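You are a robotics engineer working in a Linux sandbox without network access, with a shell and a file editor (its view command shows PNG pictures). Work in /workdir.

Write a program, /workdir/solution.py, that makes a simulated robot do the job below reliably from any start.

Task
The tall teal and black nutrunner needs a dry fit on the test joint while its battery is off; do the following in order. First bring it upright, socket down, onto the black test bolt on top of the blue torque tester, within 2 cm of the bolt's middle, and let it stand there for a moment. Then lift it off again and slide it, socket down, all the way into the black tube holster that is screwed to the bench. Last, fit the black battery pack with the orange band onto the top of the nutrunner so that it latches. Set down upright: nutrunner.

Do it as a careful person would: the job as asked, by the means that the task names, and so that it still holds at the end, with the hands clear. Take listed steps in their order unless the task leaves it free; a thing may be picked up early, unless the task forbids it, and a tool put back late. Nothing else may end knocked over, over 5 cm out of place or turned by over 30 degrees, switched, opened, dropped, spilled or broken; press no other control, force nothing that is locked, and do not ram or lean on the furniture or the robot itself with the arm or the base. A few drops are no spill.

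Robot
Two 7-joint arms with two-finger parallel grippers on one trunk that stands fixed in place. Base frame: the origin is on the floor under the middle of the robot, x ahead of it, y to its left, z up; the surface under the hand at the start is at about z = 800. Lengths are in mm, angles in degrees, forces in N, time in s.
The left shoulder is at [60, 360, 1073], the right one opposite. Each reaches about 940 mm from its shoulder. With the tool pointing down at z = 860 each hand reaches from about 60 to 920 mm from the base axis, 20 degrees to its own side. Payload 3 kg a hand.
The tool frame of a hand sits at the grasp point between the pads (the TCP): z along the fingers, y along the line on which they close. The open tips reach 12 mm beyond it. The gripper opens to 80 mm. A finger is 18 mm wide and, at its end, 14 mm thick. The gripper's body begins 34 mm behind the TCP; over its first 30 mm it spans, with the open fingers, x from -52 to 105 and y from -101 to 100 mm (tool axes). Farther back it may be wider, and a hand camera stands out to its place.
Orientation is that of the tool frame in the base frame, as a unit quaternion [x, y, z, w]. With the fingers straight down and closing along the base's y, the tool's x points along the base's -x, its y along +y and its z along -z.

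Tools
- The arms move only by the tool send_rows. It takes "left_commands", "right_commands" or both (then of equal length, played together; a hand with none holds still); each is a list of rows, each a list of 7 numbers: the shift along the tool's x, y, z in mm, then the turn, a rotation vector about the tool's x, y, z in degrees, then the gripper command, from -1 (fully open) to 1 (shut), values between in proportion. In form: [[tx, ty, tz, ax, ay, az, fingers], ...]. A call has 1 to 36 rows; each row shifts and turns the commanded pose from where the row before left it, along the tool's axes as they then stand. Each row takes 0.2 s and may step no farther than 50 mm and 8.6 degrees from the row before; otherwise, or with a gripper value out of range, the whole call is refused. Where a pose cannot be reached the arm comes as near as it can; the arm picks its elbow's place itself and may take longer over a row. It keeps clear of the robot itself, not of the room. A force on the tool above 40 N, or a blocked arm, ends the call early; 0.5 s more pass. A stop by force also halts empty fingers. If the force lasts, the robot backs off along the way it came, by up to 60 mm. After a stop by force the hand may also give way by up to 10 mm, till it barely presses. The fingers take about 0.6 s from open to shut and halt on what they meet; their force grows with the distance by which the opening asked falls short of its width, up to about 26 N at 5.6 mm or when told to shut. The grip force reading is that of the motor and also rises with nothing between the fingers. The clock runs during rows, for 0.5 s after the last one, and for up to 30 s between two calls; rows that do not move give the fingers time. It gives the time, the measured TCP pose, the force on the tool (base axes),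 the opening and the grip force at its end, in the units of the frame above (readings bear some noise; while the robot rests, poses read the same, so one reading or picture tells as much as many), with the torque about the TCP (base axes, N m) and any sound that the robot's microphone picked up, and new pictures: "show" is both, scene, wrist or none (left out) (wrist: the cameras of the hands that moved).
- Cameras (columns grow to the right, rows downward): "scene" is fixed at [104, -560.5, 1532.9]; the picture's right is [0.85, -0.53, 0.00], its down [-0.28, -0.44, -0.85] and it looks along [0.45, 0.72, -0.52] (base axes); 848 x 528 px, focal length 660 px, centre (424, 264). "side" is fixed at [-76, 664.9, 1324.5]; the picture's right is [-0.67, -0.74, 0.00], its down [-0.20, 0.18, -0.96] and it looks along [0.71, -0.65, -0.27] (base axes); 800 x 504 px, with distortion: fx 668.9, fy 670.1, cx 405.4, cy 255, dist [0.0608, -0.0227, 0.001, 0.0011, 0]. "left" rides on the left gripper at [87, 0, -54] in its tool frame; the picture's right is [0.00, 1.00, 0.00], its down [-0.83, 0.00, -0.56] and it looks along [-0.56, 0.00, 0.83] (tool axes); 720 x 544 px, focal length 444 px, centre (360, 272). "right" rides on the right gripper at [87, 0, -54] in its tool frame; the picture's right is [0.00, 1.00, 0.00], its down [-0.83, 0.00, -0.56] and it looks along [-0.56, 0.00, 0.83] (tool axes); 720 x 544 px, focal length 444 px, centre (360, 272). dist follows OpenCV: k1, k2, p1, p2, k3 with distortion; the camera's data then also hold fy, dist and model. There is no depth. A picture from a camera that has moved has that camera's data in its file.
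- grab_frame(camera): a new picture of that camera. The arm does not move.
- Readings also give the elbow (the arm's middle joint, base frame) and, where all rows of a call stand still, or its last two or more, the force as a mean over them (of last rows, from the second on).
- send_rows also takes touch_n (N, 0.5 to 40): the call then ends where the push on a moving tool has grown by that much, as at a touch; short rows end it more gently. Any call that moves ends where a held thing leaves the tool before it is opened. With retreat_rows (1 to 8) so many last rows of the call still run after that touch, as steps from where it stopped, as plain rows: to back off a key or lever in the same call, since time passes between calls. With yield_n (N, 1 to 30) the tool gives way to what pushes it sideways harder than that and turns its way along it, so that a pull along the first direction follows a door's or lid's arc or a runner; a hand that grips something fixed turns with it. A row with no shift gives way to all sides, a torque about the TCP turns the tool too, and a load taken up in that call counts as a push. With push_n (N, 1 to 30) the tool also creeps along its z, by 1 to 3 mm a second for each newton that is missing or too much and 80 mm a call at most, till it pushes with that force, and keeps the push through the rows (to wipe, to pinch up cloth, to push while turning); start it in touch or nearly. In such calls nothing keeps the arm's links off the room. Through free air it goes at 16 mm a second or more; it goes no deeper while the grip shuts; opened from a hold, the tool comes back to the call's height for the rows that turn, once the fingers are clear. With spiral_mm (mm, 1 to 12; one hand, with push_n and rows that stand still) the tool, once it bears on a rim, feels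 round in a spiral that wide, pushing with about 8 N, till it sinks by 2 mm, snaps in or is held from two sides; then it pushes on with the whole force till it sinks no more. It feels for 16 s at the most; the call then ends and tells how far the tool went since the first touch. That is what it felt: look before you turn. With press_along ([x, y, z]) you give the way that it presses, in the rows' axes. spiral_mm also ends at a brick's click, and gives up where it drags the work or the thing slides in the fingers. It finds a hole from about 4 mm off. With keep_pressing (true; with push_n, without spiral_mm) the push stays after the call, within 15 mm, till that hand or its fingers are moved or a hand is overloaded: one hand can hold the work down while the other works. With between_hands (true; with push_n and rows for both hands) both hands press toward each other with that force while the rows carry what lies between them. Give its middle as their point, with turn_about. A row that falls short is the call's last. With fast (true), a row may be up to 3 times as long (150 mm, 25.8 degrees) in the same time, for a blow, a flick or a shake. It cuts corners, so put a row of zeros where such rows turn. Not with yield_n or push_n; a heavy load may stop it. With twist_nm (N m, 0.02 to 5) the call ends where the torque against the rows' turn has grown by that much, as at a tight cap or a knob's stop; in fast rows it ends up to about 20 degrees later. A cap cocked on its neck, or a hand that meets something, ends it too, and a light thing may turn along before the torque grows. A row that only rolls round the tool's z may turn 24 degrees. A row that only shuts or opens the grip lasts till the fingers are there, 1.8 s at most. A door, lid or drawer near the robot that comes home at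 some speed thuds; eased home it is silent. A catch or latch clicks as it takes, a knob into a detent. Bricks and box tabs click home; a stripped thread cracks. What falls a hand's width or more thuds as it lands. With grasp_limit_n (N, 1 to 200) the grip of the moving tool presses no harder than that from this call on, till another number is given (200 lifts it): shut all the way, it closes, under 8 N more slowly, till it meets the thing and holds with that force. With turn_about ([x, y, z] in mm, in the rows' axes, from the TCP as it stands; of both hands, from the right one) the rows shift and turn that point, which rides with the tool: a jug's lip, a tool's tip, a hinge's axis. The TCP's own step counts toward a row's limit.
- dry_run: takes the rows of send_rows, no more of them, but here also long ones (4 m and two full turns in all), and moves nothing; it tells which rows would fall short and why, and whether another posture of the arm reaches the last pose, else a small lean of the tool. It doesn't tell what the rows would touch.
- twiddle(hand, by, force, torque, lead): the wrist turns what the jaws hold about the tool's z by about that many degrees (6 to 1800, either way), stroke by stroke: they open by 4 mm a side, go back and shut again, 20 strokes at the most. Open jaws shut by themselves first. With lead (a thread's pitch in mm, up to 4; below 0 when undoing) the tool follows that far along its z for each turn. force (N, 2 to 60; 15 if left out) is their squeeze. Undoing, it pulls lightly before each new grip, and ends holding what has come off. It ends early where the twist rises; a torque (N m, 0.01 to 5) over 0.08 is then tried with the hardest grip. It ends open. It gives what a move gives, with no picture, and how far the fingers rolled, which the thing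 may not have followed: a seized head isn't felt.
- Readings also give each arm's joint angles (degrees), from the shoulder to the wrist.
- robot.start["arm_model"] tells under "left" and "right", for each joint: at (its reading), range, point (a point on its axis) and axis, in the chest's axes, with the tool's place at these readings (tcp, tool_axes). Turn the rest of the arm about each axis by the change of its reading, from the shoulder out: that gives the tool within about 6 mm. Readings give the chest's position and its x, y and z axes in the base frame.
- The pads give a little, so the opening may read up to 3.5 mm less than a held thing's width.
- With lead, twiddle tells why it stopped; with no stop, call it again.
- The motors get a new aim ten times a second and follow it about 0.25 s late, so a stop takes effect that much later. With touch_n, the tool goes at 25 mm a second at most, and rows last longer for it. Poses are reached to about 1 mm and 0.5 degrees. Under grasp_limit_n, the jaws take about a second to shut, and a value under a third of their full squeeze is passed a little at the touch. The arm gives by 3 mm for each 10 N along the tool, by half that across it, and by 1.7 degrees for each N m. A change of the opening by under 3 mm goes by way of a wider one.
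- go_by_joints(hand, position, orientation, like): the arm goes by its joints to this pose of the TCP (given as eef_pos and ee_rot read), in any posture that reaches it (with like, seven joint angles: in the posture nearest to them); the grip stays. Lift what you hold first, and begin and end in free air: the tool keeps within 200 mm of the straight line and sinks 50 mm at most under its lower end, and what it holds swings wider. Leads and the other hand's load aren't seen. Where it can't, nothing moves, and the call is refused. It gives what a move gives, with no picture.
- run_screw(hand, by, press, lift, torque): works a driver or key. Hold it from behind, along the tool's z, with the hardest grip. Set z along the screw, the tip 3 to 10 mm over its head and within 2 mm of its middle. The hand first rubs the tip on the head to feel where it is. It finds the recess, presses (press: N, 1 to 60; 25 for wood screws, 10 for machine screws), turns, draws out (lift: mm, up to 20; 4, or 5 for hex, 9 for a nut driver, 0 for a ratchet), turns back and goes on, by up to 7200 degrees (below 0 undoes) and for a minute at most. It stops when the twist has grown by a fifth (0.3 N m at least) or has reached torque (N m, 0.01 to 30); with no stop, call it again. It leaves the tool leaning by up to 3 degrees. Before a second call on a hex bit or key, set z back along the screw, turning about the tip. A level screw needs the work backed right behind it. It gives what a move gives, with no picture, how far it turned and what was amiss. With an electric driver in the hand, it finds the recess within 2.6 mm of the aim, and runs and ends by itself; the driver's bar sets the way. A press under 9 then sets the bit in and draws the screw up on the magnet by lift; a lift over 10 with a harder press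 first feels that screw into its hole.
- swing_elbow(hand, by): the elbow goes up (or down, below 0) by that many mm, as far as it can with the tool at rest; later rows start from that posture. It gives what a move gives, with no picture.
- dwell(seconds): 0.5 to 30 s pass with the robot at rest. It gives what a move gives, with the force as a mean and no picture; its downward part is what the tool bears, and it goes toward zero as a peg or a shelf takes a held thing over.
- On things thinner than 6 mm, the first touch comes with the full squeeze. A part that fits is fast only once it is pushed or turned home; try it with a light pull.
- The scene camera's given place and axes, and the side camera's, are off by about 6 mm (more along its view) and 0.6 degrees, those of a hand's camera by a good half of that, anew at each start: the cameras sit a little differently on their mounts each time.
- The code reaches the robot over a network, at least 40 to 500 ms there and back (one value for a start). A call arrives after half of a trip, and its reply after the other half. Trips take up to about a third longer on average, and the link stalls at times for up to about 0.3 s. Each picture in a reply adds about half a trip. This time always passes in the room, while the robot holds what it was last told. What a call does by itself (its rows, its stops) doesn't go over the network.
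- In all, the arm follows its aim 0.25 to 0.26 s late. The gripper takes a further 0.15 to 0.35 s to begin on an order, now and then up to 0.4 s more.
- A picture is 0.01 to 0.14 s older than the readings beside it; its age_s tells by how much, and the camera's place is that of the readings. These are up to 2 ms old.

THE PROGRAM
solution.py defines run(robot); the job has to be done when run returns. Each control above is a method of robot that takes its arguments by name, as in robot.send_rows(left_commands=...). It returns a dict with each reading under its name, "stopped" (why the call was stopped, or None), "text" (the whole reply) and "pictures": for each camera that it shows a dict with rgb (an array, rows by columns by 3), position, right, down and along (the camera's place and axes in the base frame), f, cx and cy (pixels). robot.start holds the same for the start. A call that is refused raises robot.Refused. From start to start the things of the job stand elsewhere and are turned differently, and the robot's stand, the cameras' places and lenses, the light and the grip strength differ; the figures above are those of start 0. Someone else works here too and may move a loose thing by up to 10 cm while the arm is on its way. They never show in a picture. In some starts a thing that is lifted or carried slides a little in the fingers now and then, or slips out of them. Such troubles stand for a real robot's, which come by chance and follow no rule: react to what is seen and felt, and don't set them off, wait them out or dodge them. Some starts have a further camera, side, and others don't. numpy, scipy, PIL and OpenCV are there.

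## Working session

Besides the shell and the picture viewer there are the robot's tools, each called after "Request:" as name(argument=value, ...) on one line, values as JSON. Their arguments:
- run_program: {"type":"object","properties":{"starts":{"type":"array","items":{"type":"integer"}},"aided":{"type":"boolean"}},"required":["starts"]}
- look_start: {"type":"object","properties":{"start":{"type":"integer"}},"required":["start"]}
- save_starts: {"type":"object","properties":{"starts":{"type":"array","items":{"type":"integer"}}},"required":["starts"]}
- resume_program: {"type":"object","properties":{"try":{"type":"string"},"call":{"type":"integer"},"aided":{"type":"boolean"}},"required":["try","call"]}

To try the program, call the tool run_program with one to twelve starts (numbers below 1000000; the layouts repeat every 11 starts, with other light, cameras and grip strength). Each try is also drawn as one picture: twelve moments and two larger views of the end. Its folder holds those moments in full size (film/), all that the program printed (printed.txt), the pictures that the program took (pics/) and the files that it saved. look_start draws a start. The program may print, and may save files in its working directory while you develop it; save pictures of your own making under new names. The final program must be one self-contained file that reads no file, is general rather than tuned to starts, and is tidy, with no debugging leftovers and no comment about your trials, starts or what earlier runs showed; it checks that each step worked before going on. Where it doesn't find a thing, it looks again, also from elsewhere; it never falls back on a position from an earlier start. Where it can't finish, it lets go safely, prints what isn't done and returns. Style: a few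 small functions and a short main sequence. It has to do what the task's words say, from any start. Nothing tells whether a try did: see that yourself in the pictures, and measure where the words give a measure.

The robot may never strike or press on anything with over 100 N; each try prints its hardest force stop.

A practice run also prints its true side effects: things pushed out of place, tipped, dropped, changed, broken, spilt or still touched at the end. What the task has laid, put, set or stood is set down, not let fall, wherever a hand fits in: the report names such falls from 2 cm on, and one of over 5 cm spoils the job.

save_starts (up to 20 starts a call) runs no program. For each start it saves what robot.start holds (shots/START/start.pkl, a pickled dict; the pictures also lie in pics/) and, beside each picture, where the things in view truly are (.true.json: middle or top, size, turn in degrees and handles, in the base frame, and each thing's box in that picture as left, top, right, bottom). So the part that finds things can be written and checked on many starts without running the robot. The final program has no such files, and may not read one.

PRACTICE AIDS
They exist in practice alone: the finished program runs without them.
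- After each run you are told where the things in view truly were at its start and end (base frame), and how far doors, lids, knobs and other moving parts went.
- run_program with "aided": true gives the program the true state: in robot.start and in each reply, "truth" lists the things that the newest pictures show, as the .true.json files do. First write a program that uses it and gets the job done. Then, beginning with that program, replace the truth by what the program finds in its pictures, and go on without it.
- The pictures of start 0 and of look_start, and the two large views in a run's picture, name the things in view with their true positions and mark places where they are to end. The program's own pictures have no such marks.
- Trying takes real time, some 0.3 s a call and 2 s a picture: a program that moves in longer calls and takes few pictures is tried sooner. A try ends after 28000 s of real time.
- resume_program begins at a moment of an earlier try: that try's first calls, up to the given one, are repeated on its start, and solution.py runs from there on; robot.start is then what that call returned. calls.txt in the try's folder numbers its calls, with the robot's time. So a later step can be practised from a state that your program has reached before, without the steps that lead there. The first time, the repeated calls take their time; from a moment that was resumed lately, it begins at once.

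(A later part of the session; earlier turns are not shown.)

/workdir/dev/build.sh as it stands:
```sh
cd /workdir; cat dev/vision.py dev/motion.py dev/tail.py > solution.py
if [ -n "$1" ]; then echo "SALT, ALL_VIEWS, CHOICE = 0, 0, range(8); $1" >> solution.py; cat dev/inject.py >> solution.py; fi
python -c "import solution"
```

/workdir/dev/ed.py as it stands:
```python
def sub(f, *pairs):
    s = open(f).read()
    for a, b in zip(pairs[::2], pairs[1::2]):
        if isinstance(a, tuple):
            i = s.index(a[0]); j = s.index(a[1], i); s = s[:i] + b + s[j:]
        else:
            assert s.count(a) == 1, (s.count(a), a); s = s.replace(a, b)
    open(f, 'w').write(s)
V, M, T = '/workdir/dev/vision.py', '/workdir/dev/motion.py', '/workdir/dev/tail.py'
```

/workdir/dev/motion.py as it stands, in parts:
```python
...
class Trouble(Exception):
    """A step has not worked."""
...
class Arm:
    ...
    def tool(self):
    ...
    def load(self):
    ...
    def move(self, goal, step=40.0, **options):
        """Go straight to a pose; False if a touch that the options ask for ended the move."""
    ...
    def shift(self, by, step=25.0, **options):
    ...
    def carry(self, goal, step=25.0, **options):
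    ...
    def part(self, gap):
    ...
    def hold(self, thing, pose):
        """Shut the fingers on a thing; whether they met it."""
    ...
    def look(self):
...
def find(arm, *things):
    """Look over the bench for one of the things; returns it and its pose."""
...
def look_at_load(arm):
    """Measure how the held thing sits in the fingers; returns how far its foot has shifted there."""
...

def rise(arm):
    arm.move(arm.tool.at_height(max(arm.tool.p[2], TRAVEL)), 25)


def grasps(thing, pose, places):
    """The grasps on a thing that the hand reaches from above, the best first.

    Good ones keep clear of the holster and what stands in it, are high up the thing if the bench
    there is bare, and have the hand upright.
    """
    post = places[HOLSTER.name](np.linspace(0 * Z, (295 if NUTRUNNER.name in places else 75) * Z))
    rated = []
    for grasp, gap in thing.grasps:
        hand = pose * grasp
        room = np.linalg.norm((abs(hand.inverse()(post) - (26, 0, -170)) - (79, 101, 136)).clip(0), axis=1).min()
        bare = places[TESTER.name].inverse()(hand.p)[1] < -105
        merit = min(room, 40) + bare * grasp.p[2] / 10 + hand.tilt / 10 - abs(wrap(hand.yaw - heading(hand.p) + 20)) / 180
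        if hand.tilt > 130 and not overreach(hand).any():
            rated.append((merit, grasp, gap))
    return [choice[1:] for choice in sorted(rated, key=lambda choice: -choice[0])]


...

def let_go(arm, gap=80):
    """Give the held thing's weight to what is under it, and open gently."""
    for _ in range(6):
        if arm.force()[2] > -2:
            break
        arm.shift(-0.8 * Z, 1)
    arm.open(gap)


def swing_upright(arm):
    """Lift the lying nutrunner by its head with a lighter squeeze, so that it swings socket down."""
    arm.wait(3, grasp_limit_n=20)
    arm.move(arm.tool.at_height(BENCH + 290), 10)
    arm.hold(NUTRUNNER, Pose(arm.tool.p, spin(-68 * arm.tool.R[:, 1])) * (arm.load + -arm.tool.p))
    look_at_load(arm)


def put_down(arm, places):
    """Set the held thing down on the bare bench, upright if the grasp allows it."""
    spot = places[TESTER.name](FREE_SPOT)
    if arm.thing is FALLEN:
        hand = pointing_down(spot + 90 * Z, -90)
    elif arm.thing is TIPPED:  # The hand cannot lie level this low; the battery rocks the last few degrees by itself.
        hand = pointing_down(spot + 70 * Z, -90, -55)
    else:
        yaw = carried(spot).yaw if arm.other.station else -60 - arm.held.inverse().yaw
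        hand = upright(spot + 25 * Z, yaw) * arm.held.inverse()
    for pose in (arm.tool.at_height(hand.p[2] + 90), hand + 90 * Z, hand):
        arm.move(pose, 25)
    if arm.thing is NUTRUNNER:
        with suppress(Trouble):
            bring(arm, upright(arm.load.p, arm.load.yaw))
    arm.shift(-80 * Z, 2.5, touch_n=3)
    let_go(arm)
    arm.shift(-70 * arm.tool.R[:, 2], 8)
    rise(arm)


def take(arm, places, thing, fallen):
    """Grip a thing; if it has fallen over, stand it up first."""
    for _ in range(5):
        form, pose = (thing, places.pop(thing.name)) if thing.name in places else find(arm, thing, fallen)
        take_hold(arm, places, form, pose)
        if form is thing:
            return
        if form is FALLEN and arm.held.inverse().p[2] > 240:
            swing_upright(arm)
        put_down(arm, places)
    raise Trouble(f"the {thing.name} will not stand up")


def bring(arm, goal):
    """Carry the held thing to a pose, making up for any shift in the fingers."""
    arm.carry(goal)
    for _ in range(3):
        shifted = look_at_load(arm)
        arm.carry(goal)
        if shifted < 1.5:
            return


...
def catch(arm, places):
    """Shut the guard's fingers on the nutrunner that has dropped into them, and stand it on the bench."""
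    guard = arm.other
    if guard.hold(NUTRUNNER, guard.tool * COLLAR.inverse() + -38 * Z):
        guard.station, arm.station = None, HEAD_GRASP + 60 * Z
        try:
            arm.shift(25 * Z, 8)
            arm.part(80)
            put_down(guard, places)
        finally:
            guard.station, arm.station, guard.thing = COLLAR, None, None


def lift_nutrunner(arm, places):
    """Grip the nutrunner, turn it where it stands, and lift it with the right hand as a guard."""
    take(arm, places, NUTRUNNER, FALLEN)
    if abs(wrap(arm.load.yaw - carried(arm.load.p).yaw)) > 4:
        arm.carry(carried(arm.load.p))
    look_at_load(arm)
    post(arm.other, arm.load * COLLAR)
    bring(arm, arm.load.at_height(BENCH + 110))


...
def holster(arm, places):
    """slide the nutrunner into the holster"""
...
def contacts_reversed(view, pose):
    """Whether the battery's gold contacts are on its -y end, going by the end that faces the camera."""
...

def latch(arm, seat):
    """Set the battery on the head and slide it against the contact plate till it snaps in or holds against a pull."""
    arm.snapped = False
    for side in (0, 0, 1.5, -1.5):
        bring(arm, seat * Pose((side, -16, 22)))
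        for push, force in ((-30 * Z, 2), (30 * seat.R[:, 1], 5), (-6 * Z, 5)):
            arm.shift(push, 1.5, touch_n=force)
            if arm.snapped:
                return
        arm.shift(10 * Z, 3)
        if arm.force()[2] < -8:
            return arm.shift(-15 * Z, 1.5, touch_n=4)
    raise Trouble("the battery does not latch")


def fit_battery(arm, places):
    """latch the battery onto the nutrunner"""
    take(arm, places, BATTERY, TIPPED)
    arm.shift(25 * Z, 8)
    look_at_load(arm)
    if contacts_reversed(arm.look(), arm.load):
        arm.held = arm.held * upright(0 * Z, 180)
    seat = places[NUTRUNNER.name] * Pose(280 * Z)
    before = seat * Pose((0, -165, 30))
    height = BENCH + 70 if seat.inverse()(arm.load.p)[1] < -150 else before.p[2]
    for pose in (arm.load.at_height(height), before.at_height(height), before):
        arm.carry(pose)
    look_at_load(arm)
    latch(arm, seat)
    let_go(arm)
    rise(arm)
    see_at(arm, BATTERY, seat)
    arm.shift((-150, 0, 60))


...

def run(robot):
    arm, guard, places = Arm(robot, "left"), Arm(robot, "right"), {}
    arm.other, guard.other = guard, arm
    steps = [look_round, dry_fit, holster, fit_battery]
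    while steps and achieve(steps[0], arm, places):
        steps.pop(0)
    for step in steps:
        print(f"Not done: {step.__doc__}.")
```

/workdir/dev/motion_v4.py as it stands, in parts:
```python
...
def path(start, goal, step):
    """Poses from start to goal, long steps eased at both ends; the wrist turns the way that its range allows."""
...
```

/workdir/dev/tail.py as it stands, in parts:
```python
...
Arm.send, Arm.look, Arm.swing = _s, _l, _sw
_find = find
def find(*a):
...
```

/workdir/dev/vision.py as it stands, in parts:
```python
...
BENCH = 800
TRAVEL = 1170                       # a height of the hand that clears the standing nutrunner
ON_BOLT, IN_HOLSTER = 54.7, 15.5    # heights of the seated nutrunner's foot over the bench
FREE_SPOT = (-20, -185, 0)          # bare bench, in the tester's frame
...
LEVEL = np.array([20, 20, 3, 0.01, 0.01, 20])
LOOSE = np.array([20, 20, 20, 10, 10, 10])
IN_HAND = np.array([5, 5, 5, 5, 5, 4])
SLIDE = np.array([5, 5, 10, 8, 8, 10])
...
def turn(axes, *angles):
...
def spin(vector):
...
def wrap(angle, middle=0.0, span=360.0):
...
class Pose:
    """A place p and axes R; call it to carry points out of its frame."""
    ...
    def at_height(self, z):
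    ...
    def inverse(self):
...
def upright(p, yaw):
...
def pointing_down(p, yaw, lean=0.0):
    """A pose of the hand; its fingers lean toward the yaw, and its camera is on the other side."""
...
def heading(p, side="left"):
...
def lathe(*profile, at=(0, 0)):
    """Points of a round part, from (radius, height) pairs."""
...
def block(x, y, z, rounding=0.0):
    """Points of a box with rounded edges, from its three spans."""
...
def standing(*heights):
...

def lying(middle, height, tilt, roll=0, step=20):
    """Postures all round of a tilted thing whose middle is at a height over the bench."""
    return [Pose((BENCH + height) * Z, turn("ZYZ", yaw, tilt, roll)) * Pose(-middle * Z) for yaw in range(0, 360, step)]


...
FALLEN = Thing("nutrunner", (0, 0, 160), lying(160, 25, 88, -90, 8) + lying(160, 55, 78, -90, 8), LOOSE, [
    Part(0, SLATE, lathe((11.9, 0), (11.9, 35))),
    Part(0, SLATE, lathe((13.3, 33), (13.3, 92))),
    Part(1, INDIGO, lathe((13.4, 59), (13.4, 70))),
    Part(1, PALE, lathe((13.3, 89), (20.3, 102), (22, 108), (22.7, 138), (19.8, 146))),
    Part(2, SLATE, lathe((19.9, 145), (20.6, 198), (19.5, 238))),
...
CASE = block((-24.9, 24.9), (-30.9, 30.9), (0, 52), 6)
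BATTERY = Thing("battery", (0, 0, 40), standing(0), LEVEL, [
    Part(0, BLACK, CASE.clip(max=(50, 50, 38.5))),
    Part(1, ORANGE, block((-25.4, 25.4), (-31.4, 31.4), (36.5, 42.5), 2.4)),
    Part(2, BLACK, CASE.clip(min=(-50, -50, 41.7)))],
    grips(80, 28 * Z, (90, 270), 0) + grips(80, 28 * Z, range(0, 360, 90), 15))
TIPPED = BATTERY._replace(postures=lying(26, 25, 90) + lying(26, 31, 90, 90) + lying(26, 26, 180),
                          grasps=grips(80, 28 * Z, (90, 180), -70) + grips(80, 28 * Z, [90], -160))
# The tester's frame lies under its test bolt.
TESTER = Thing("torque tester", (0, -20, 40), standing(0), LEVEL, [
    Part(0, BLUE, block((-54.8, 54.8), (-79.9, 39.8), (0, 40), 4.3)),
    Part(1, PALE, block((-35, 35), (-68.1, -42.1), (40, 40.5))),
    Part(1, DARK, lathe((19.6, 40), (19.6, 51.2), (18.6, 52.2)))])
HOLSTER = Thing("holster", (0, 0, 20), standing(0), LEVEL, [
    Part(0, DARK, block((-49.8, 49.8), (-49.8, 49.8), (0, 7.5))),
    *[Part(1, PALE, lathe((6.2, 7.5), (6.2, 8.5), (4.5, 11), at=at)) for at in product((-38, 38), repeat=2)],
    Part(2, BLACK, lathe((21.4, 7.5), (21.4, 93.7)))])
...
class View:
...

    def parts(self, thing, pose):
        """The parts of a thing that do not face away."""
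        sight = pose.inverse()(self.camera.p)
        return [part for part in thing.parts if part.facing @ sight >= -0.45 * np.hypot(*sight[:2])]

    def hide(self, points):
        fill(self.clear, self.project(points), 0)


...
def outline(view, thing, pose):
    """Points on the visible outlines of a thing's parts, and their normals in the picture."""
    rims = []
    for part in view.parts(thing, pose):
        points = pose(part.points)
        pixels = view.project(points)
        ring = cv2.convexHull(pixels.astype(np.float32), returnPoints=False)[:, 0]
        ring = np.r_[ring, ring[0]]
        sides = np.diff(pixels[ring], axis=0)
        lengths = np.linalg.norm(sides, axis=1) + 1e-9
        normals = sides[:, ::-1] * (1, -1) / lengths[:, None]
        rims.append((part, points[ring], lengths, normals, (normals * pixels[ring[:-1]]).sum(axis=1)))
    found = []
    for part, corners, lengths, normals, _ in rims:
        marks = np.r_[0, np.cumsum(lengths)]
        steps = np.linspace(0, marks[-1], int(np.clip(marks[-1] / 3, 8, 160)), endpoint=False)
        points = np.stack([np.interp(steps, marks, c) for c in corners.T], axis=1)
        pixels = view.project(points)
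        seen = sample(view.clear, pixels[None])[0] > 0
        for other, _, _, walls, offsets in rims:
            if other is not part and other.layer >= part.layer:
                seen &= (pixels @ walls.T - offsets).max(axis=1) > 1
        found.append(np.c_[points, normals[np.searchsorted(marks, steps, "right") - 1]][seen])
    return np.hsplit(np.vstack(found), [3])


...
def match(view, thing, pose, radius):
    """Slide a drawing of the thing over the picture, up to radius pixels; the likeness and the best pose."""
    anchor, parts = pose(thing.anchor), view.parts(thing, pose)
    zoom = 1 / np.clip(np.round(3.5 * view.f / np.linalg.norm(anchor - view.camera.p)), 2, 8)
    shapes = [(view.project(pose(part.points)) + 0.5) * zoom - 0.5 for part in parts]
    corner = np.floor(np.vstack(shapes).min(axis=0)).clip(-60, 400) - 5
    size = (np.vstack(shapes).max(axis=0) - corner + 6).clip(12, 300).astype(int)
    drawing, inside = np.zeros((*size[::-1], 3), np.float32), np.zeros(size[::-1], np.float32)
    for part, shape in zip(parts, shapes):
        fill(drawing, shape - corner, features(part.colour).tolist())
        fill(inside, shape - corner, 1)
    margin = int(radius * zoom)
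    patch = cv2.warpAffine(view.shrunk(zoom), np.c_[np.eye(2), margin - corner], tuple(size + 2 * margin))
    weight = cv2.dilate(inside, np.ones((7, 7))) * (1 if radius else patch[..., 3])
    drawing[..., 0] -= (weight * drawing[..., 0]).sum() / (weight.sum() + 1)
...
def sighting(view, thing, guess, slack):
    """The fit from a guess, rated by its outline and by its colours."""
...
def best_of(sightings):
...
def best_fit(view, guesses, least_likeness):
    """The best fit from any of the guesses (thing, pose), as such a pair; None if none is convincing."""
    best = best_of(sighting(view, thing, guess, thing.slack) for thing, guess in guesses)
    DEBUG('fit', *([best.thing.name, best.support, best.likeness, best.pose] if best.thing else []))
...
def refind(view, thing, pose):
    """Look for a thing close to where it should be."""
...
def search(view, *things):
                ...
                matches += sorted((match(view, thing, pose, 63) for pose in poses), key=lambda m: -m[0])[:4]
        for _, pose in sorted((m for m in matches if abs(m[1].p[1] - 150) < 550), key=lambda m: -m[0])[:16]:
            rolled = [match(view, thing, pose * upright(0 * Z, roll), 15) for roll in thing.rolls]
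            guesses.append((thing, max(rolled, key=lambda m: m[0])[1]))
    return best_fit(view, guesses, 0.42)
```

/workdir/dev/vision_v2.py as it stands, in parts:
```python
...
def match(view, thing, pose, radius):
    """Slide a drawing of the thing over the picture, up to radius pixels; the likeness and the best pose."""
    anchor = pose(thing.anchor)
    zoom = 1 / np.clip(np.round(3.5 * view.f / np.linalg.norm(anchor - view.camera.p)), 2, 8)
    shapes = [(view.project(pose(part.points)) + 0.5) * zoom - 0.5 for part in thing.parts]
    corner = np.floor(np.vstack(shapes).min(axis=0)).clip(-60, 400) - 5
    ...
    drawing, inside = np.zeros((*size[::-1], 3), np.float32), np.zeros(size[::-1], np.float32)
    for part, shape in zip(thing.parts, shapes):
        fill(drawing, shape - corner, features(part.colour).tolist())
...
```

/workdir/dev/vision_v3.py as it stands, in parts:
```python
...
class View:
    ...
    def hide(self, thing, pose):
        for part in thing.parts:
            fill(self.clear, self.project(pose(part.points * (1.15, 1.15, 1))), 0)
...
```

View /workdir/pics/a.png

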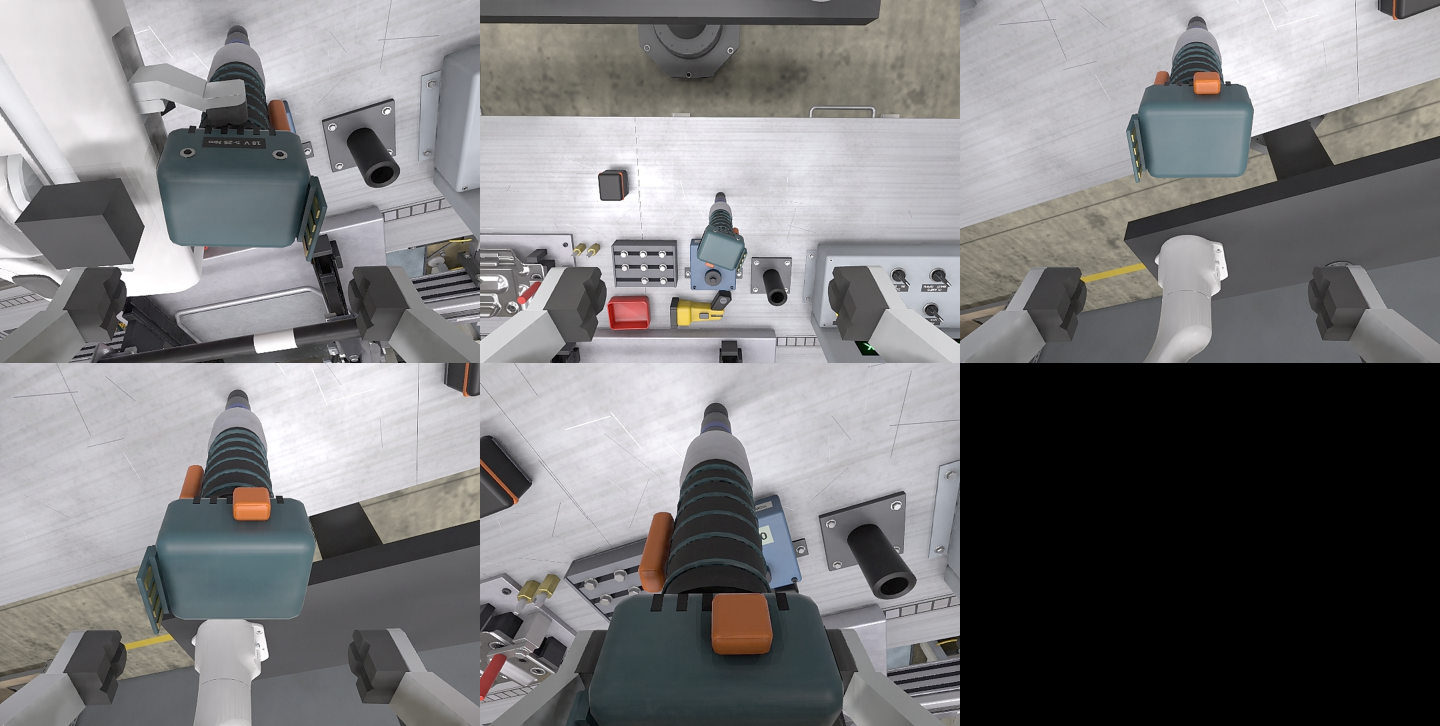

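```bash
cd /workdir; cp dev/vision.py dev/vision_v5.py; cp dev/motion.py dev/motion_v5.py; cat > /tmp/e.py <<'E'
import sys; sys.path.insert(0,'/workdir/dev')
from ed import *
sub(V, ('def lying(', 'BATTERY = '), '''def lying(middle, height, tilt, roll=0):
    """Postures all round of a tilted thing whose middle is at a height over the bench."""
    return [posture * Pose(R=turn("YZ", tilt, roll)) * Pose(-middle * Z) for posture in standing(height)]


def grips(at, yaws, lean):
    return [pointing_down(at, yaw, lean) for yaw in yaws]


# A thing is a set of convex parts round the middle of its foot; a part hides those of its own and of lower layers.
# Colours are relative to the bench top. A thing is looked for in its postures, and turned by each of its yaws.
Part = namedtuple("Part", "layer colour points")
Thing = namedtuple("Thing", "name anchor postures parts grasps yaws", defaults=[(), [0]])
BLACK, DARK, GREY, PALE = [(level,) * 3 for level in (0.17, 0.45, 0.66, 1)]
TEAL, ORANGE, BLUE = (0.27, 0.38, 0.39), (0.75, 0.35, 0.19), (0.39, 0.53, 0.71)

# The nutrunner's trigger and contact plate are on its +y side, the direction switch on its +x side.
# The left hand holds it by the head; the right one makes a loose collar round the handle.
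HEAD_GRASP, COLLAR = pointing_down((0, 1, 260), 0, 6), pointing_down(190 * Z, 90, 90)
NUTRUNNER = Thing("nutrunner", (0, 0, 240), standing(0, IN_HOLSTER, ON_BOLT), [
    Part(0, BLACK, lathe((11.7, 0), (11.7, 33))),
    Part(0, BLACK, lathe((13.2, 33), (13.2, 92))),
    Part(1, GREY, lathe((14.2, 92), (21.8, 104.2), (22.9, 139.3))),
    Part(2, BLACK, lathe((20.2, 146.3), (22, 190), (19.4, 244))),
    Part(2, ORANGE, block((-7.7, 7.7), (20, 32.2), (178.3, 222), 4)),
    Part(3, TEAL, block((-24.8, 24.8), (-30.9, 30.6), (244.5, 280), 7.1)),
    Part(3, TEAL, block((-16.6, 16.6), (31, 34.2), (271.7, 289.5))),
    Part(3, ORANGE, block((25, 33.8), (-13, 1), (255, 268.4), 2))],
    [HEAD_GRASP], [0, 180])
# The battery's contacts are on its +y end.
CASE = block((-24.9, 24.9), (-30.9, 30.9), (0, 52), 6)
''',
'(0, 0, 40), standing(0), LEVEL,', '(0, 0, 40), standing(0),', '(0, -20, 40), standing(0), LEVEL,', '(0, -20, 40), standing(0),', '(0, 0, 20), standing(0), LEVEL,', '(0, 0, 20), standing(0),',
'grips(80, 28 * Z, (90, 270), 0) + grips(80, 28 * Z, range(0, 360, 90), 15)', 'grips(28 * Z, (90, 270), 0) + grips(28 * Z, range(0, 360, 90), 15)',
'grips(80, 28 * Z, (90, 180), -70) + grips(80, 28 * Z, [90], -160)', 'grips(28 * Z, (90, 180), -70) + grips(28 * Z, [90], -160)',
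'LOOSE = np.array([20, 20, 20, 10, 10, 10])\n', '',
('    def parts(self', '    def hide('), '',
'for part in view.parts(thing, pose):', 'for part in thing.parts:',
'anchor, parts = pose(thing.anchor), view.parts(thing, pose)', 'anchor = pose(thing.anchor)',
'- 0.5 for part in parts]', '- 0.5 for part in thing.parts]', 'zip(parts, shapes)', 'zip(thing.parts, shapes)',
'best_of(sighting(view, thing, guess, thing.slack) for thing, guess in guesses)', 'best_of(sighting(view, thing, guess * upright(0 * Z, yaw), LEVEL) for thing, guess in guesses for yaw in thing.yaws)',
('        for _, pose in sorted((m', '    return best_fit(view, guesses, 0.42)'), '''        guesses += [(thing, pose) for _, pose in sorted(matches, key=lambda m: -m[0]) if abs(pose.p[1] - 150) < 550][:16]
''')
sub(M, ('def grasps(', 'def let_go'), '''def on_bare_bench(pose, places):
    """Whether a place lies between the robot and the fixtures."""
    return places[TESTER.name].inverse()(pose.p)[1] < -105


def grasps(thing, pose, places):
    """The grasps on a thing that the hand reaches from above; first those upright and clear of the holster."""
    post = places[HOLSTER.name](np.linspace(0 * Z, 295 * Z))

    def merit(grasp):
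        hand = pose * grasp
        room = np.linalg.norm((abs(hand.inverse()(post) - (26, 0, -170)) - (79, 101, 136)).clip(0), axis=1).min()
        return min(room, 40) + hand.tilt / 10 - abs(wrap(hand.yaw - heading(hand.p) + 20)) / 180

    return sorted((grasp for grasp in thing.grasps if (pose * grasp).tilt > 130), key=merit, reverse=True)


def reach_for(arm, thing, pose, grasp):
    """Come down round a thing in stages, aiming anew at each, and shut the fingers; whether they hold it."""
    arm.move((pose * grasp).at_height(TRAVEL))
    if thing is not NUTRUNNER:
        arm.move(pose * grasp + 220 * Z, 6, touch_n=3)
    for height in (55, 0) if thing is NUTRUNNER else (150, 80, 0):
        found = refind(arm.look(), thing, pose)
        if not found:
            raise Trouble(f"the {thing.name} is not where it was seen")
        pose = found[1]
        for goal in (pose * grasp).at_height(arm.tool.p[2]), pose * grasp + height * Z:
            if not arm.move(goal, 6, touch_n=3):
                return False
    return arm.hold(thing, pose)


def take_hold(arm, places, thing, pose):
    """Grip a thing by the first grasp that the hand has room for."""
    for grasp in grasps(thing, pose, places):
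        if reach_for(arm, thing, pose, grasp):
            return
        rise(arm)
    raise Trouble(f"the {thing.name} could not be grasped")


''',
'''def rise(arm):
''', '''def rise(arm):
    """Open the fingers wide and lift the hand clear."""
    arm.part(80)
''',
('def swing_upright', 'def put_down'), '',
'''    if arm.thing is FALLEN:
        hand = pointing_down(spot + 90 * Z, -90)
    elif''', '    if',
('def take(', 'def bring('), '',
'''    take(arm, places, NUTRUNNER, FALLEN)
''', '''    take_hold(arm, places, NUTRUNNER, places.pop(NUTRUNNER.name, None) or find(arm, NUTRUNNER)[1])
''',
'''    arm.part(80)
    rise(arm)
    arm.robot''', '''    rise(arm)
    arm.robot''',
'''        arm.part(80)
        rise(arm)

''', '''        rise(arm)

''',
('def fit_battery', '    latch(arm, seat)'), '''def lift_battery(arm, places):
    """Lift the battery and see which end has the contacts; if it has tipped over, stand it up first."""
    for _ in range(4):
        take_hold(arm, places, *find(arm, BATTERY, TIPPED))
        if arm.thing is BATTERY:
            break
        put_down(arm, places)
    else:
        raise Trouble("the battery will not stand up")
    arm.shift(25 * Z, 8)
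    look_at_load(arm)
    if contacts_reversed(arm.look(), arm.load):
        arm.held = arm.held * upright(0 * Z, 180)


def fit_battery(arm, places):
    """latch the battery onto the nutrunner"""
    seat = places[NUTRUNNER.name] * Pose(280 * Z)
    aside = upright(places[TESTER.name](FREE_SPOT), seat.yaw).at_height(seat.p[2] + 40)
    lift_battery(arm, places)
    height = BENCH + 60 if on_bare_bench(arm.load, places) else aside.p[2]
    for pose in (arm.load.at_height(height), aside.at_height(height), aside, seat * Pose((0, -16, 40))):
        arm.carry(pose)
    look_at_load(arm)
''')
sub(T, ('_find = find', 'def run(robot)'), '')
E
python /tmp/e.py && sh dev/build.sh; cat > dev/inject.py <<'E'

# ================= injected battery drops (development only)
_lift, _st = lift_battery, {}
def lift_battery(arm, places):
    _lift(arm, places)
    if _st: return
    _st['rng'] = rng = np.random.default_rng(int(arm.robot.start['pictures']['left']['rgb'].sum()) + SALT)
    kind = CHOICE[rng.integers(len(CHOICE))]
    seat = places[NUTRUNNER.name] * Pose(280 * Z)
    aside = upright(places[TESTER.name](FREE_SPOT), seat.yaw).at_height(seat.p[2] + 40)
    arm.carry(aside.at_height(BENCH + 70)); arm.carry(aside)
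    s = rng.uniform(0, 1)
    if kind == 0: arm.carry(aside + s * (seat((0, -16, 40)) - aside.p))
    a = rng.uniform(0, 6.28); t = 8 if kind == 0 else 50
    if kind: arm.carry(aside.at_height(BENCH + 150)); a = 1.57 if kind == 1 else 0
    arm.move(arm.tool * Pose(R=spin([t * np.cos(a), t * np.sin(a), 0])))
    print('INJECT achieve/', kind, round(s, 2))
    arm.thing = None; arm.part(80); arm.shift(60 * Z)
    arm.move(pointing_down(arm.tool.p, arm.tool.yaw))
    raise Trouble('injected drop')
E
sh dev/build.sh "CHOICE=[0,0,0,1,2]"
```

```text
(no output)
```

Request:
run_program(starts=[33,34,35,36,37,38,39,40], aided=true)

```text
start 33: the program ran to its end; ended at 620 s after 206 calls; force stops 0; side effects: battery tipped; picture: runs/043_start33/film.png
truly, at the start (base frame, mm): cordless nutrunner middle [418.0, 140.0, 940.0], turned -103.0 degrees; torque tester middle [680.0, 75.0, 826.0], turned -90.0 degrees; tool holster top [720.0, 220.0, 812.0], turned -90.0 degrees; direction switch middle [405.0, 113.0, 1062.0], slid to 0.0 (shut 0.0, open 12.0); nutrunner trigger middle [444.0, 134.0, 1000.0], slid to -0.0 (shut 0.0, open 6.0); pallet switch middle [675.0, 405.0, 882.0], turned to 0.0 degrees (shut 0.0, open 90.0)
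truly, at the end (base frame, mm): cordless nutrunner middle [719.0, 220.0, 956.0], turned -23.0 degrees; torque tester middle [680.0, 75.0, 826.0], turned -90.0 degrees; tool holster top [720.0, 220.0, 812.0], turned -90.0 degrees; nutrunner trigger middle [729.0, 245.0, 1016.0], slid to -0.0 (shut 0.0, open 6.0); left nest clamp middle [705.0, -319.0, 882.0], turned to 0.0 degrees (shut 0.0, open 100.0); test bolt middle [700.0, 75.0, 856.0], turned to 0.0 degrees (shut 0.0, open 790.0); battery pack middle [568.0, 72.0, 825.0], turned -22.0 degrees; seat pan middle [729.0, -560.0, 843.0], turned -90.0 degrees; flange bolt middle [645.0, -45.0, 826.0], turned -90.0 degrees; flange bolt middle [680.0, -45.0, 826.0], turned -21.0 degrees; flange bolt middle [645.0, -90.0, 826.0], turned -67.0 degrees; flange bolt middle [715.0, -45.0, 826.0], turned 48.0 degrees; flange bolt middle [680.0, -90.0, 826.0], turned 2.0 degrees; alignment pin middle [645.0, -250.0, 827.0], turned -70.0 degrees; flange bolt middle [715.0, -90.0, 826.0], turned 71.0 degrees; flange bolt middle [645.0, -135.0, 826.0], turned -44.0 degrees
truly, parts that move: direction switch slides from 0 (shut) to 12 (open) mm: 0 at the start, 0 to 0.1 on the way, 0 at the end; nutrunner trigger slides from 0 (shut) to 6 (open) mm: -0 at the start, -0 to -0 on the way, -0 at the end; pallet switch turns from 0 (shut) to 90 (open) degrees: 0 at the start, 0 to 0 on the way, 0 at the end; left nest clamp turns from 0 (shut) to 100 (open) degrees: 0 at the start, 0 to 0 on the way, 0 at the end; right nest clamp turns from 0 (shut) to 100 (open) degrees: 0 at the start, 0 to 0 on the way, 0 at the end; test bolt turns from 0 (shut) to 790 (open) degrees: 0 at the start, 0 to 0 on the way, 0 at the end; emergency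 stop button slides from 0 (shut) to 8 (open) mm: 0 at the start, 0 to 0 on the way, 0 at the end; scanner trigger slides from 0 (shut) to 4 (open) mm: -0 at the start, -0 to -0 on the way, -0 at the end
                                                                                                                                                                                                                                                                                                                                                                                                                                                                                                                                                                                                                                                                                                                                                                                                                                                                                                                                                                                                                                                                                                                                                                                                                                                                                                                                                                                                                                                                                                                                                                                                                                                                                                                                                                                                                                                                                                                                                                                                                                                                                                                                                                                                                                                                                    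                                                                                                                                                                                                                                                                                                       RETURNED

start 34: the program ran to its end; ended at 597 s after 240 calls; force stops 0; side effects: none; picture: runs/043_start34/film.png
truly, at the start (base frame, mm): cordless nutrunner middle [606.0, 155.0, 940.0], turned -34.0 degrees; torque tester middle [680.0, 125.0, 826.0], turned -90.0 degrees; tool holster top [720.0, 270.0, 812.0], turned -90.0 degrees; direction switch middle [627.0, 134.0, 1062.0], slid to 0.0 (shut 0.0, open 12.0); nutrunner trigger middle [621.0, 177.0, 1000.0], slid to -0.0 (shut 0.0, open 6.0); pallet switch middle [675.0, 455.0, 882.0], turned to 0.0 degrees (shut 0.0, open 90.0); battery pack middle [480.0, -100.0, 826.0], turned -90.0 degrees; slide switch middle [675.0, 545.0, 882.0], turned to 0.0 degrees (shut 0.0, open 90.0)
truly, at the end (base frame, mm): cordless nutrunner middle [720.0, 271.0, 955.0], turned -22.0 degrees; torque tester middle [680.0, 125.0, 826.0], turned -90.0 degrees; tool holster top [720.0, 270.0, 812.0], turned -90.0 degrees; battery pack middle [721.0, 274.0, 1121.0], turned -21.0 degrees; direction switch middle [746.0, 256.0, 1077.0], slid to 0.0 (shut 0.0, open 12.0); nutrunner trigger middle [731.0, 297.0, 1014.0], slid to -0.0 (shut 0.0, open 6.0); seat pan middle [729.0, -510.0, 843.0], turned -90.0 degrees; left nest clamp middle [705.0, -269.0, 882.0], turned to 0.0 degrees (shut 0.0, open 100.0); right nest clamp middle [705.0, -751.0, 882.0], turned to 0.0 degrees (shut 0.0, open 100.0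); pallet switch middle [675.0, 455.0, 882.0], turned to 0.0 degrees (shut 0.0, open 90.0); emergency stop button middle [770.0, 440.0, 898.0], slid to 0.0 (shut 0.0, open 8.0); test bolt middle [700.0, 125.0, 856.0], turned to 0.0 degrees (shut 0.0, open 790.0); alignment pin middle [645.0, -200.0, 827.0], turned -70.0 degrees
truly, parts that move: direction switch slides from 0 (shut) to 12 (open) mm: 0 at the start, 0 to 0 on the way, 0 at the end; nutrunner trigger slides from 0 (shut) to 6 (open) mm: -0 at the start, -0 to -0 on the way, -0 at the end; pallet switch turns from 0 (shut) to 90 (open) degrees: 0 at the start, 0 to 0 on the way, 0 at the end; slide switch turns from 0 (shut) to 90 (open) degrees: 0 at the start, 0 to 0 on the way, 0 at the end; left nest clamp turns from 0 (shut) to 100 (open) degrees: 0 at the start, 0 to 0 on the way, 0 at the end; right nest clamp turns from 0 (shut) to 100 (open) degrees: 0 at the start, 0 to 0 on the way, 0 at the end; test bolt turns from 0 (shut) to 790 (open) degrees: 0 at the start, 0 to 0.1 on the way, 0 at the end; emergency stop button slides from 0 (shut) to 8 (open) mm: 0 at the start, 0 to 0 on the way, 0 at the end
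                                                                                                                                                                                                                                                                                                                                                                                                                                                                                                                                                                                                                                                                                                                                                                                                                                                                                                                                                                                                                                                                                                                                                                                                                                                                                                                                                                                                                                                                                                                                                                                                                                                                                                                                                                                                                                                                                                                                                                                                                                                                                                                                                                                                                                                                                                                                                                                                                                                                                                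                                                                                           RETURNED

start 35: the program ran to its end; ended at 516 s after 184 calls; force stops 0; side effects: battery tipped; picture: runs/043_start35/film.png
truly, at the start (base frame, mm): cordless nutrunner middle [357.0, 190.0, 940.0], turned 133.0 degrees; torque tester middle [630.0, 75.0, 826.0], turned -90.0 degrees; tool holster top [670.0, 220.0, 812.0], turned -90.0 degrees; direction switch middle [341.0, 216.0, 1062.0], slid to 0.0 (shut 0.0, open 12.0); nutrunner trigger middle [337.0, 172.0, 1000.0], slid to -0.0 (shut 0.0, open 6.0); flange bolt middle [595.0, -90.0, 826.0], turned -67.0 degrees; flange bolt middle [595.0, -45.0, 826.0], turned -90.0 degrees; flange bolt middle [595.0, -135.0, 826.0], turned -44.0 degrees; flange bolt middle [630.0, -90.0, 826.0], turned 2.0 degrees; flange bolt middle [630.0, -45.0, 826.0], turned -21.0 degrees; flange bolt middle [630.0, -135.0, 826.0], turned 25.0 degrees; pallet switch middle [625.0, 405.0, 882.0], turned to 0.0 degrees (shut 0.0, open 90.0); flange bolt middle [665.0, -90.0, 826.0], turned 71.0 degrees; flange bolt middle [665.0, -45.0, 826.0], turned 48.0 degrees; test bolt middle [650.0, 75.0, 856.0], turned to 0.0 degrees (shut 0.0, open 790.0); bolt tray middle [630.0, -90.0, 818.0], turned -90.0 degrees
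truly, at the end (base frame, mm): cordless nutrunner middle [669.0, 219.0, 955.0], turned -22.0 degrees; torque tester middle [630.0, 75.0, 826.0], turned -90.0 degrees; tool holster top [670.0, 220.0, 812.0], turned -90.0 degrees; direction switch middle [694.0, 202.0, 1078.0], slid to 0.0 (shut 0.0, open 12.0); nutrunner trigger middle [679.0, 244.0, 1016.0], slid to -0.0 (shut 0.0, open 6.0); left nest clamp middle [655.0, -319.0, 882.0], turned to 0.0 degrees (shut 0.0, open 100.0); emergency stop button middle [720.0, 390.0, 898.0], slid to 0.0 (shut 0.0, open 8.0); pallet switch middle [625.0, 405.0, 882.0], turned to 0.0 degrees (shut 0.0, open 90.0); seat pan middle [679.0, -560.0, 843.0], turned -90.0 degrees; battery pack middle [608.0, 264.0, 832.0], turned -21.0 degrees; slide switch middle [625.0, 495.0, 882.0], turned to 0.0 degrees (shut 0.0, open 90.0); test bolt middle [650.0, 75.0, 856.0], turned to -0.0 degrees (shut 0.0, open 790.0); reset button middle [715.0, 495.0, 876.0], slid to -0.0 (shut 0.0, open 4.0); alignment pin middle [595.0, -250.0, 827.0], turned -70.0 degrees; alignment pin middle [595.0, -215.0, 827.0], turned -90.0 degrees; right nest clamp middle [655.0, -801.0, 882.0], turned to 0.0 degrees (shut 0.0, open 100.0)
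truly, parts that move: direction switch slides from 0 (shut) to 12 (open) mm: 0 at the start, 0 to 0.2 on the way, 0 at the end; nutrunner trigger slides from 0 (shut) to 6 (open) mm: -0 at the start, -0 to -0 on the way, -0 at the end; pallet switch turns from 0 (shut) to 90 (open) degrees: 0 at the start, 0 to 0 on the way, 0 at the end; test bolt turns from 0 (shut) to 790 (open) degrees: 0 at the start, 0 to 0 on the way, -0 at the end; left nest clamp turns from 0 (shut) to 100 (open) degrees: 0 at the start, 0 to 0 on the way, 0 at the end; right nest clamp turns from 0 (shut) to 100 (open) degrees: 0 at the start, 0 to 0 on the way, 0 at the end; slide switch turns from 0 (shut) to 90 (open) degrees: 0 at the start, 0 to 0 on the way, 0 at the end; emergency stop button slides from 0 (shut) to 8 (open) mm: 0 at the start, 0 to 0 on the way, 0 at the end
                                                                                                                                                                                                                                                                                                                                                                                                                                                                                                                                                                                                                                                                                                                                                                                                                                                                                                                                                                                                                                                                                                                                                                                                                                                                                                                                                                                                                                                                                                                                                                                      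                                                                                                                                                                                                                                                                                                                                                                                                                                                                                                                                                                                                                                                                                                                                                                                                                                                                                                                                                                                                     RETURNED

start 36: the program ran to its end; ended at 876 s after 310 calls; force stops 0; side effects: none; picture: runs/043_start36/film.png
truly, at the start (base frame, mm): cordless nutrunner middle [489.0, 30.0, 940.0], turned 113.0 degrees; torque tester middle [730.0, 75.0, 826.0], turned -90.0 degrees; tool holster top [770.0, 220.0, 812.0], turned -90.0 degrees; direction switch middle [483.0, 59.0, 1062.0], slid to 0.0 (shut 0.0, open 12.0); nutrunner trigger middle [464.0, 19.0, 1000.0], slid to -0.0 (shut 0.0, open 6.0)
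truly, at the end (base frame, mm): cordless nutrunner middle [771.0, 221.0, 955.0], turned -28.0 degrees; torque tester middle [730.0, 75.0, 826.0], turned -90.0 degrees; tool holster top [770.0, 220.0, 812.0], turned -90.0 degrees; battery pack middle [772.0, 223.0, 1121.0], turned -28.0 degrees; direction switch middle [795.0, 203.0, 1077.0], slid to 0.1 (shut 0.0, open 12.0); nutrunner trigger middle [784.0, 246.0, 1014.0], slid to -0.0 (shut 0.0, open 6.0); left nest clamp middle [755.0, -319.0, 882.0], turned to 0.0 degrees (shut 0.0, open 100.0); seat pan middle [779.0, -560.0, 843.0], turned -90.0 degrees; pallet switch middle [725.0, 405.0, 882.0], turned to 0.0 degrees (shut 0.0, open 90.0); alignment pin middle [695.0, -250.0, 827.0], turned -70.0 degrees; emergency stop button middle [820.0, 390.0, 898.0], slid to 0.0 (shut 0.0, open 8.0); test bolt middle [750.0, 75.0, 856.0], turned to 1.0 degrees (shut 0.0, open 790.0); alignment pin middle [695.0, -215.0, 827.0], turned -90.0 degrees; right nest clamp middle [755.0, -801.0, 882.0], turned to 0.0 degrees (shut 0.0, open 100.0)
truly, parts that move: direction switch slides from 0 (shut) to 12 (open) mm: 0 at the start, 0 to 0.1 on the way, 0.1 at the end; nutrunner trigger slides from 0 (shut) to 6 (open) mm: -0 at the start, -0 to -0 on the way, -0 at the end; left nest clamp turns from 0 (shut) to 100 (open) degrees: 0 at the start, 0 to 0 on the way, 0 at the end; right nest clamp turns from 0 (shut) to 100 (open) degrees: 0 at the start, 0 to 0 on the way, 0 at the end; test bolt turns from 0 (shut) to 790 (open) degrees: 0 at the start, 0 to 1.1 on the way, 1 at the end; pallet switch turns from 0 (shut) to 90 (open) degrees: 0 at the start, 0 to 0 on the way, 0 at the end; emergency stop button slides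 from 0 (shut) to 8 (open) mm: 0 at the start, 0 to 0 on the way, 0 at the end; scanner trigger slides from 0 (shut) to 4 (open) mm: -0 at the start, -0 to -0 on the way, -0 at the end
                                                                                                                                                                                                                                                                                                                                                                                                                                                                                                                                                                                                                                                                                                                                                                                                                                                                                                                                                                                                                                                                                                                                                                                                                                                                                                                                                                                                                                                                                                                                                                                                                                                                                                                                                                                                                                                                                                                                                                                                                                                                                                                                                                                                                                                                                                       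                                                                                                                                                                                                                                                                                    RETURNED

start 37: the program ran to its end; ended at 476 s after 182 calls; force stops 0; side effects: none; picture: runs/043_start37/film.png
truly, at the start (base frame, mm): cordless nutrunner middle [399.0, 296.0, 940.0], turned -179.0 degrees; torque tester middle [680.0, 125.0, 826.0], turned -90.0 degrees; tool holster top [720.0, 270.0, 812.0], turned -90.0 degrees; direction switch middle [369.0, 302.0, 1062.0], slid to 0.0 (shut 0.0, open 12.0); pallet switch middle [675.0, 455.0, 882.0], turned to 0.0 degrees (shut 0.0, open 90.0)
truly, at the end (base frame, mm): cordless nutrunner middle [721.0, 270.0, 954.0], turned -23.0 degrees; torque tester middle [680.0, 125.0, 826.0], turned -90.0 degrees; tool holster top [720.0, 270.0, 812.0], turned -90.0 degrees; battery pack middle [723.0, 270.0, 1120.0], turned -23.0 degrees; direction switch middle [748.0, 253.0, 1076.0], slid to 0.1 (shut 0.0, open 12.0); nutrunner trigger middle [733.0, 295.0, 1014.0], slid to -0.0 (shut 0.0, open 6.0); seat pan middle [729.0, -510.0, 843.0], turned -90.0 degrees; left nest clamp middle [705.0, -269.0, 882.0], turned to 0.0 degrees (shut 0.0, open 100.0); right nest clamp middle [705.0, -751.0, 882.0], turned to 0.0 degrees (shut 0.0, open 100.0); pallet switch middle [675.0, 455.0, 882.0], turned to 0.0 degrees (shut 0.0, open 90.0); test bolt middle [700.0, 125.0, 856.0], turned to 0.0 degrees (shut 0.0, open 790.0); emergency stop button middle [770.0, 440.0, 898.0], slid to 0.0 (shut 0.0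, open 8.0); alignment pin middle [645.0, -200.0, 827.0], turned -70.0 degrees
truly, parts that move: direction switch slides from 0 (shut) to 12 (open) mm: 0 at the start, 0 to 0.1 on the way, 0.1 at the end; pallet switch turns from 0 (shut) to 90 (open) degrees: 0 at the start, 0 to 0 on the way, 0 at the end; left nest clamp turns from 0 (shut) to 100 (open) degrees: 0 at the start, 0 to 0 on the way, 0 at the end; right nest clamp turns from 0 (shut) to 100 (open) degrees: 0 at the start, 0 to 0 on the way, 0 at the end; nutrunner trigger slides from 0 (shut) to 6 (open) mm: -0 at the start, -0 to -0 on the way, -0 at the end; test bolt turns from 0 (shut) to 790 (open) degrees: 0 at the start, 0 to 0 on the way, 0 at the end; emergency stop button slides from 0 (shut) to 8 (open) mm: 0 at the start, 0 to 0 on the way, 0 at the end; scanner trigger slides from 0 (shut) to 4 (open) mm: -0 at the start, -0 to -0 on the way, -0 at the end
                                                                                                                                                                                                                                                                                                                                                                                                                                                                                                                                                                                                                                                                                                                                                                                                                                                                                                                                                                                                                                                                                                                                                                                                                                                                                                                                                                                                                                                                                                    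                                                                                                                                                                                                                                                                                                                                                                                                                                                                                                                                                                                                                                                                                                                                                                                                                                                                                                                                                                                                                                                                                       RETURNED

start 38: the program ran to its end; ended at 474 s after 166 calls; force stops 0; side effects: none; picture: runs/043_start38/film.png
truly, at the start (base frame, mm): cordless nutrunner middle [582.0, 83.0, 940.0], turned 170.0 degrees; torque tester middle [730.0, 125.0, 826.0], turned -90.0 degrees; tool holster top [770.0, 270.0, 812.0], turned -90.0 degrees; direction switch middle [554.0, 94.0, 1062.0], slid to 0.0 (shut 0.0, open 12.0); nutrunner trigger middle [577.0, 56.0, 1000.0], slid to -0.0 (shut 0.0, open 6.0); battery pack middle [530.0, -100.0, 826.0], turned -90.0 degrees; left nest clamp middle [755.0, -269.0, 882.0], turned to 0.0 degrees (shut 0.0, open 100.0); flange bolt middle [695.0, -85.0, 826.0], turned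 -44.0 degrees; alignment pin middle [695.0, -165.0, 827.0], turned -90.0 degrees; flange bolt middle [695.0, -40.0, 826.0], turned -67.0 degrees; pallet switch middle [725.0, 455.0, 882.0], turned to 0.0 degrees (shut 0.0, open 90.0); alignment pin middle [695.0, -200.0, 827.0], turned -70.0 degrees; flange bolt middle [730.0, -85.0, 826.0], turned 25.0 degrees; flange bolt middle [730.0, -40.0, 826.0], turned 2.0 degrees; flange bolt middle [695.0, 5.0, 826.0], turned -90.0 degrees; emergency stop button middle [820.0, 440.0, 898.0], slid to 0.0 (shut 0.0, open 8.0)
truly, at the end (base frame, mm): cordless nutrunner middle [769.0, 271.0, 954.0], turned -24.0 degrees; torque tester middle [730.0, 125.0, 826.0], turned -90.0 degrees; tool holster top [770.0, 270.0, 812.0], turned -90.0 degrees; battery pack middle [769.0, 273.0, 1120.0], turned -23.0 degrees; direction switch middle [793.0, 255.0, 1076.0], slid to 0.1 (shut 0.0, open 12.0); nutrunner trigger middle [780.0, 297.0, 1013.0], slid to -0.0 (shut 0.0, open 6.0); seat pan middle [779.0, -510.0, 843.0], turned -90.0 degrees; left nest clamp middle [755.0, -269.0, 882.0], turned to 0.0 degrees (shut 0.0, open 100.0); pallet switch middle [725.0, 455.0, 882.0], turned to 0.0 degrees (shut 0.0, open 90.0); right nest clamp middle [755.0, -751.0, 882.0], turned to 0.0 degrees (shut 0.0, open 100.0); test bolt middle [750.0, 125.0, 856.0], turned to 0.0 degrees (shut 0.0, open 790.0); emergency stop button middle [820.0, 440.0, 898.0], slid to 0.0 (shut 0.0, open 8.0); alignment pin middle [695.0, -200.0, 827.0], turned -70.0 degrees
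truly, parts that move: direction switch slides from 0 (shut) to 12 (open) mm: 0 at the start, 0 to 0.1 on the way, 0.1 at the end; nutrunner trigger slides from 0 (shut) to 6 (open) mm: -0 at the start, -0 to -0 on the way, -0 at the end; left nest clamp turns from 0 (shut) to 100 (open) degrees: 0 at the start, 0 to 0 on the way, 0 at the end; pallet switch turns from 0 (shut) to 90 (open) degrees: 0 at the start, 0 to 0 on the way, 0 at the end; emergency stop button slides from 0 (shut) to 8 (open) mm: 0 at the start, 0 to 0 on the way, 0 at the end; right nest clamp turns from 0 (shut) to 100 (open) degrees: 0 at the start, 0 to 0 on the way, 0 at the end; test bolt turns from 0 (shut) to 790 (open) degrees: 0 at the start, 0 to 0 on the way, 0 at the end; scanner trigger slides from 0 (shut) to 4 (open) mm: -0 at the start, -0 to -0 on the way, -0 at the end
                                                                                                                                                                                                                                                                                                                                                                                                                                                                                                                                                                                                                                                                                                                                                                                                                                                                                                                                                                                                                                                                                                                                                                                                                                                                                                                                                                                                                                                                                                                                                                                   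                                                                                                                                                                                                                                                                                                                                                                                                                                                                                                                                                                                                                                                                                                                                                                                                                                                                                                                                                                                                        RETURNED

start 39: the program ran to its end; ended at 709 s after 259 calls; force stops 2, the hardest at 40 N; side effects: none; picture: runs/043_start39/film.png
truly, at the start (base frame, mm): cordless nutrunner middle [490.0, -26.0, 940.0], turned 139.0 degrees; torque tester middle [680.0, 25.0, 826.0], turned -90.0 degrees; tool holster top [720.0, 170.0, 812.0], turned -90.0 degrees; direction switch middle [471.0, -2.0, 1062.0], slid to 0.0 (shut 0.0, open 12.0); nutrunner trigger middle [472.0, -47.0, 1000.0], slid to -0.0 (shut 0.0, open 6.0); battery pack middle [480.0, -200.0, 826.0], turned -90.0 degrees; pallet switch middle [675.0, 355.0, 882.0], turned to 0.0 degrees (shut 0.0, open 90.0); emergency stop button middle [770.0, 340.0, 898.0], slid to 0.0 (shut 0.0, open 8.0); flange bolt middle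 [645.0, -185.0, 826.0], turned -44.0 degrees; flange bolt middle [645.0, -140.0, 826.0], turned -67.0 degrees; left nest clamp middle [705.0, -370.0, 882.0], turned to 0.0 degrees (shut 0.0, open 100.0); flange bolt middle [680.0, -185.0, 826.0], turned 25.0 degrees; alignment pin middle [645.0, -265.0, 827.0], turned -90.0 degrees; flange bolt middle [645.0, -95.0, 826.0], turned -90.0 degrees; flange bolt middle [680.0, -140.0, 826.0], turned 2.0 degrees; alignment pin middle [645.0, -300.0, 827.0], turned -70.0 degrees
truly, at the end (base frame, mm): cordless nutrunner middle [720.0, 172.0, 956.0], turned -26.0 degrees; torque tester middle [680.0, 25.0, 826.0], turned -90.0 degrees; tool holster top [720.0, 170.0, 812.0], turned -90.0 degrees; battery pack middle [721.0, 174.0, 1122.0], turned -26.0 degrees; direction switch middle [744.0, 155.0, 1078.0], slid to 0.0 (shut 0.0, open 12.0); nutrunner trigger middle [732.0, 197.0, 1016.0], slid to -0.0 (shut 0.0, open 6.0); left nest clamp middle [705.0, -370.0, 882.0], turned to 0.0 degrees (shut 0.0, open 100.0); seat pan middle [729.0, -610.0, 843.0], turned -90.0 degrees; alignment pin middle [645.0, -300.0, 827.0], turned -70.0 degrees; alignment pin middle [645.0, -265.0, 827.0], turned -90.0 degrees; pallet switch middle [675.0, 355.0, 882.0], turned to 0.0 degrees (shut 0.0, open 90.0); emergency stop button middle [770.0, 340.0, 898.0], slid to 0.0 (shut 0.0, open 8.0); test bolt middle [700.0, 25.0, 856.0], turned to 0.0 degrees (shut 0.0, open 790.0); flange bolt middle [645.0, -185.0, 826.0], turned -44.0 degrees; flange bolt middle [680.0, -185.0, 826.0], turned 25.0 degrees
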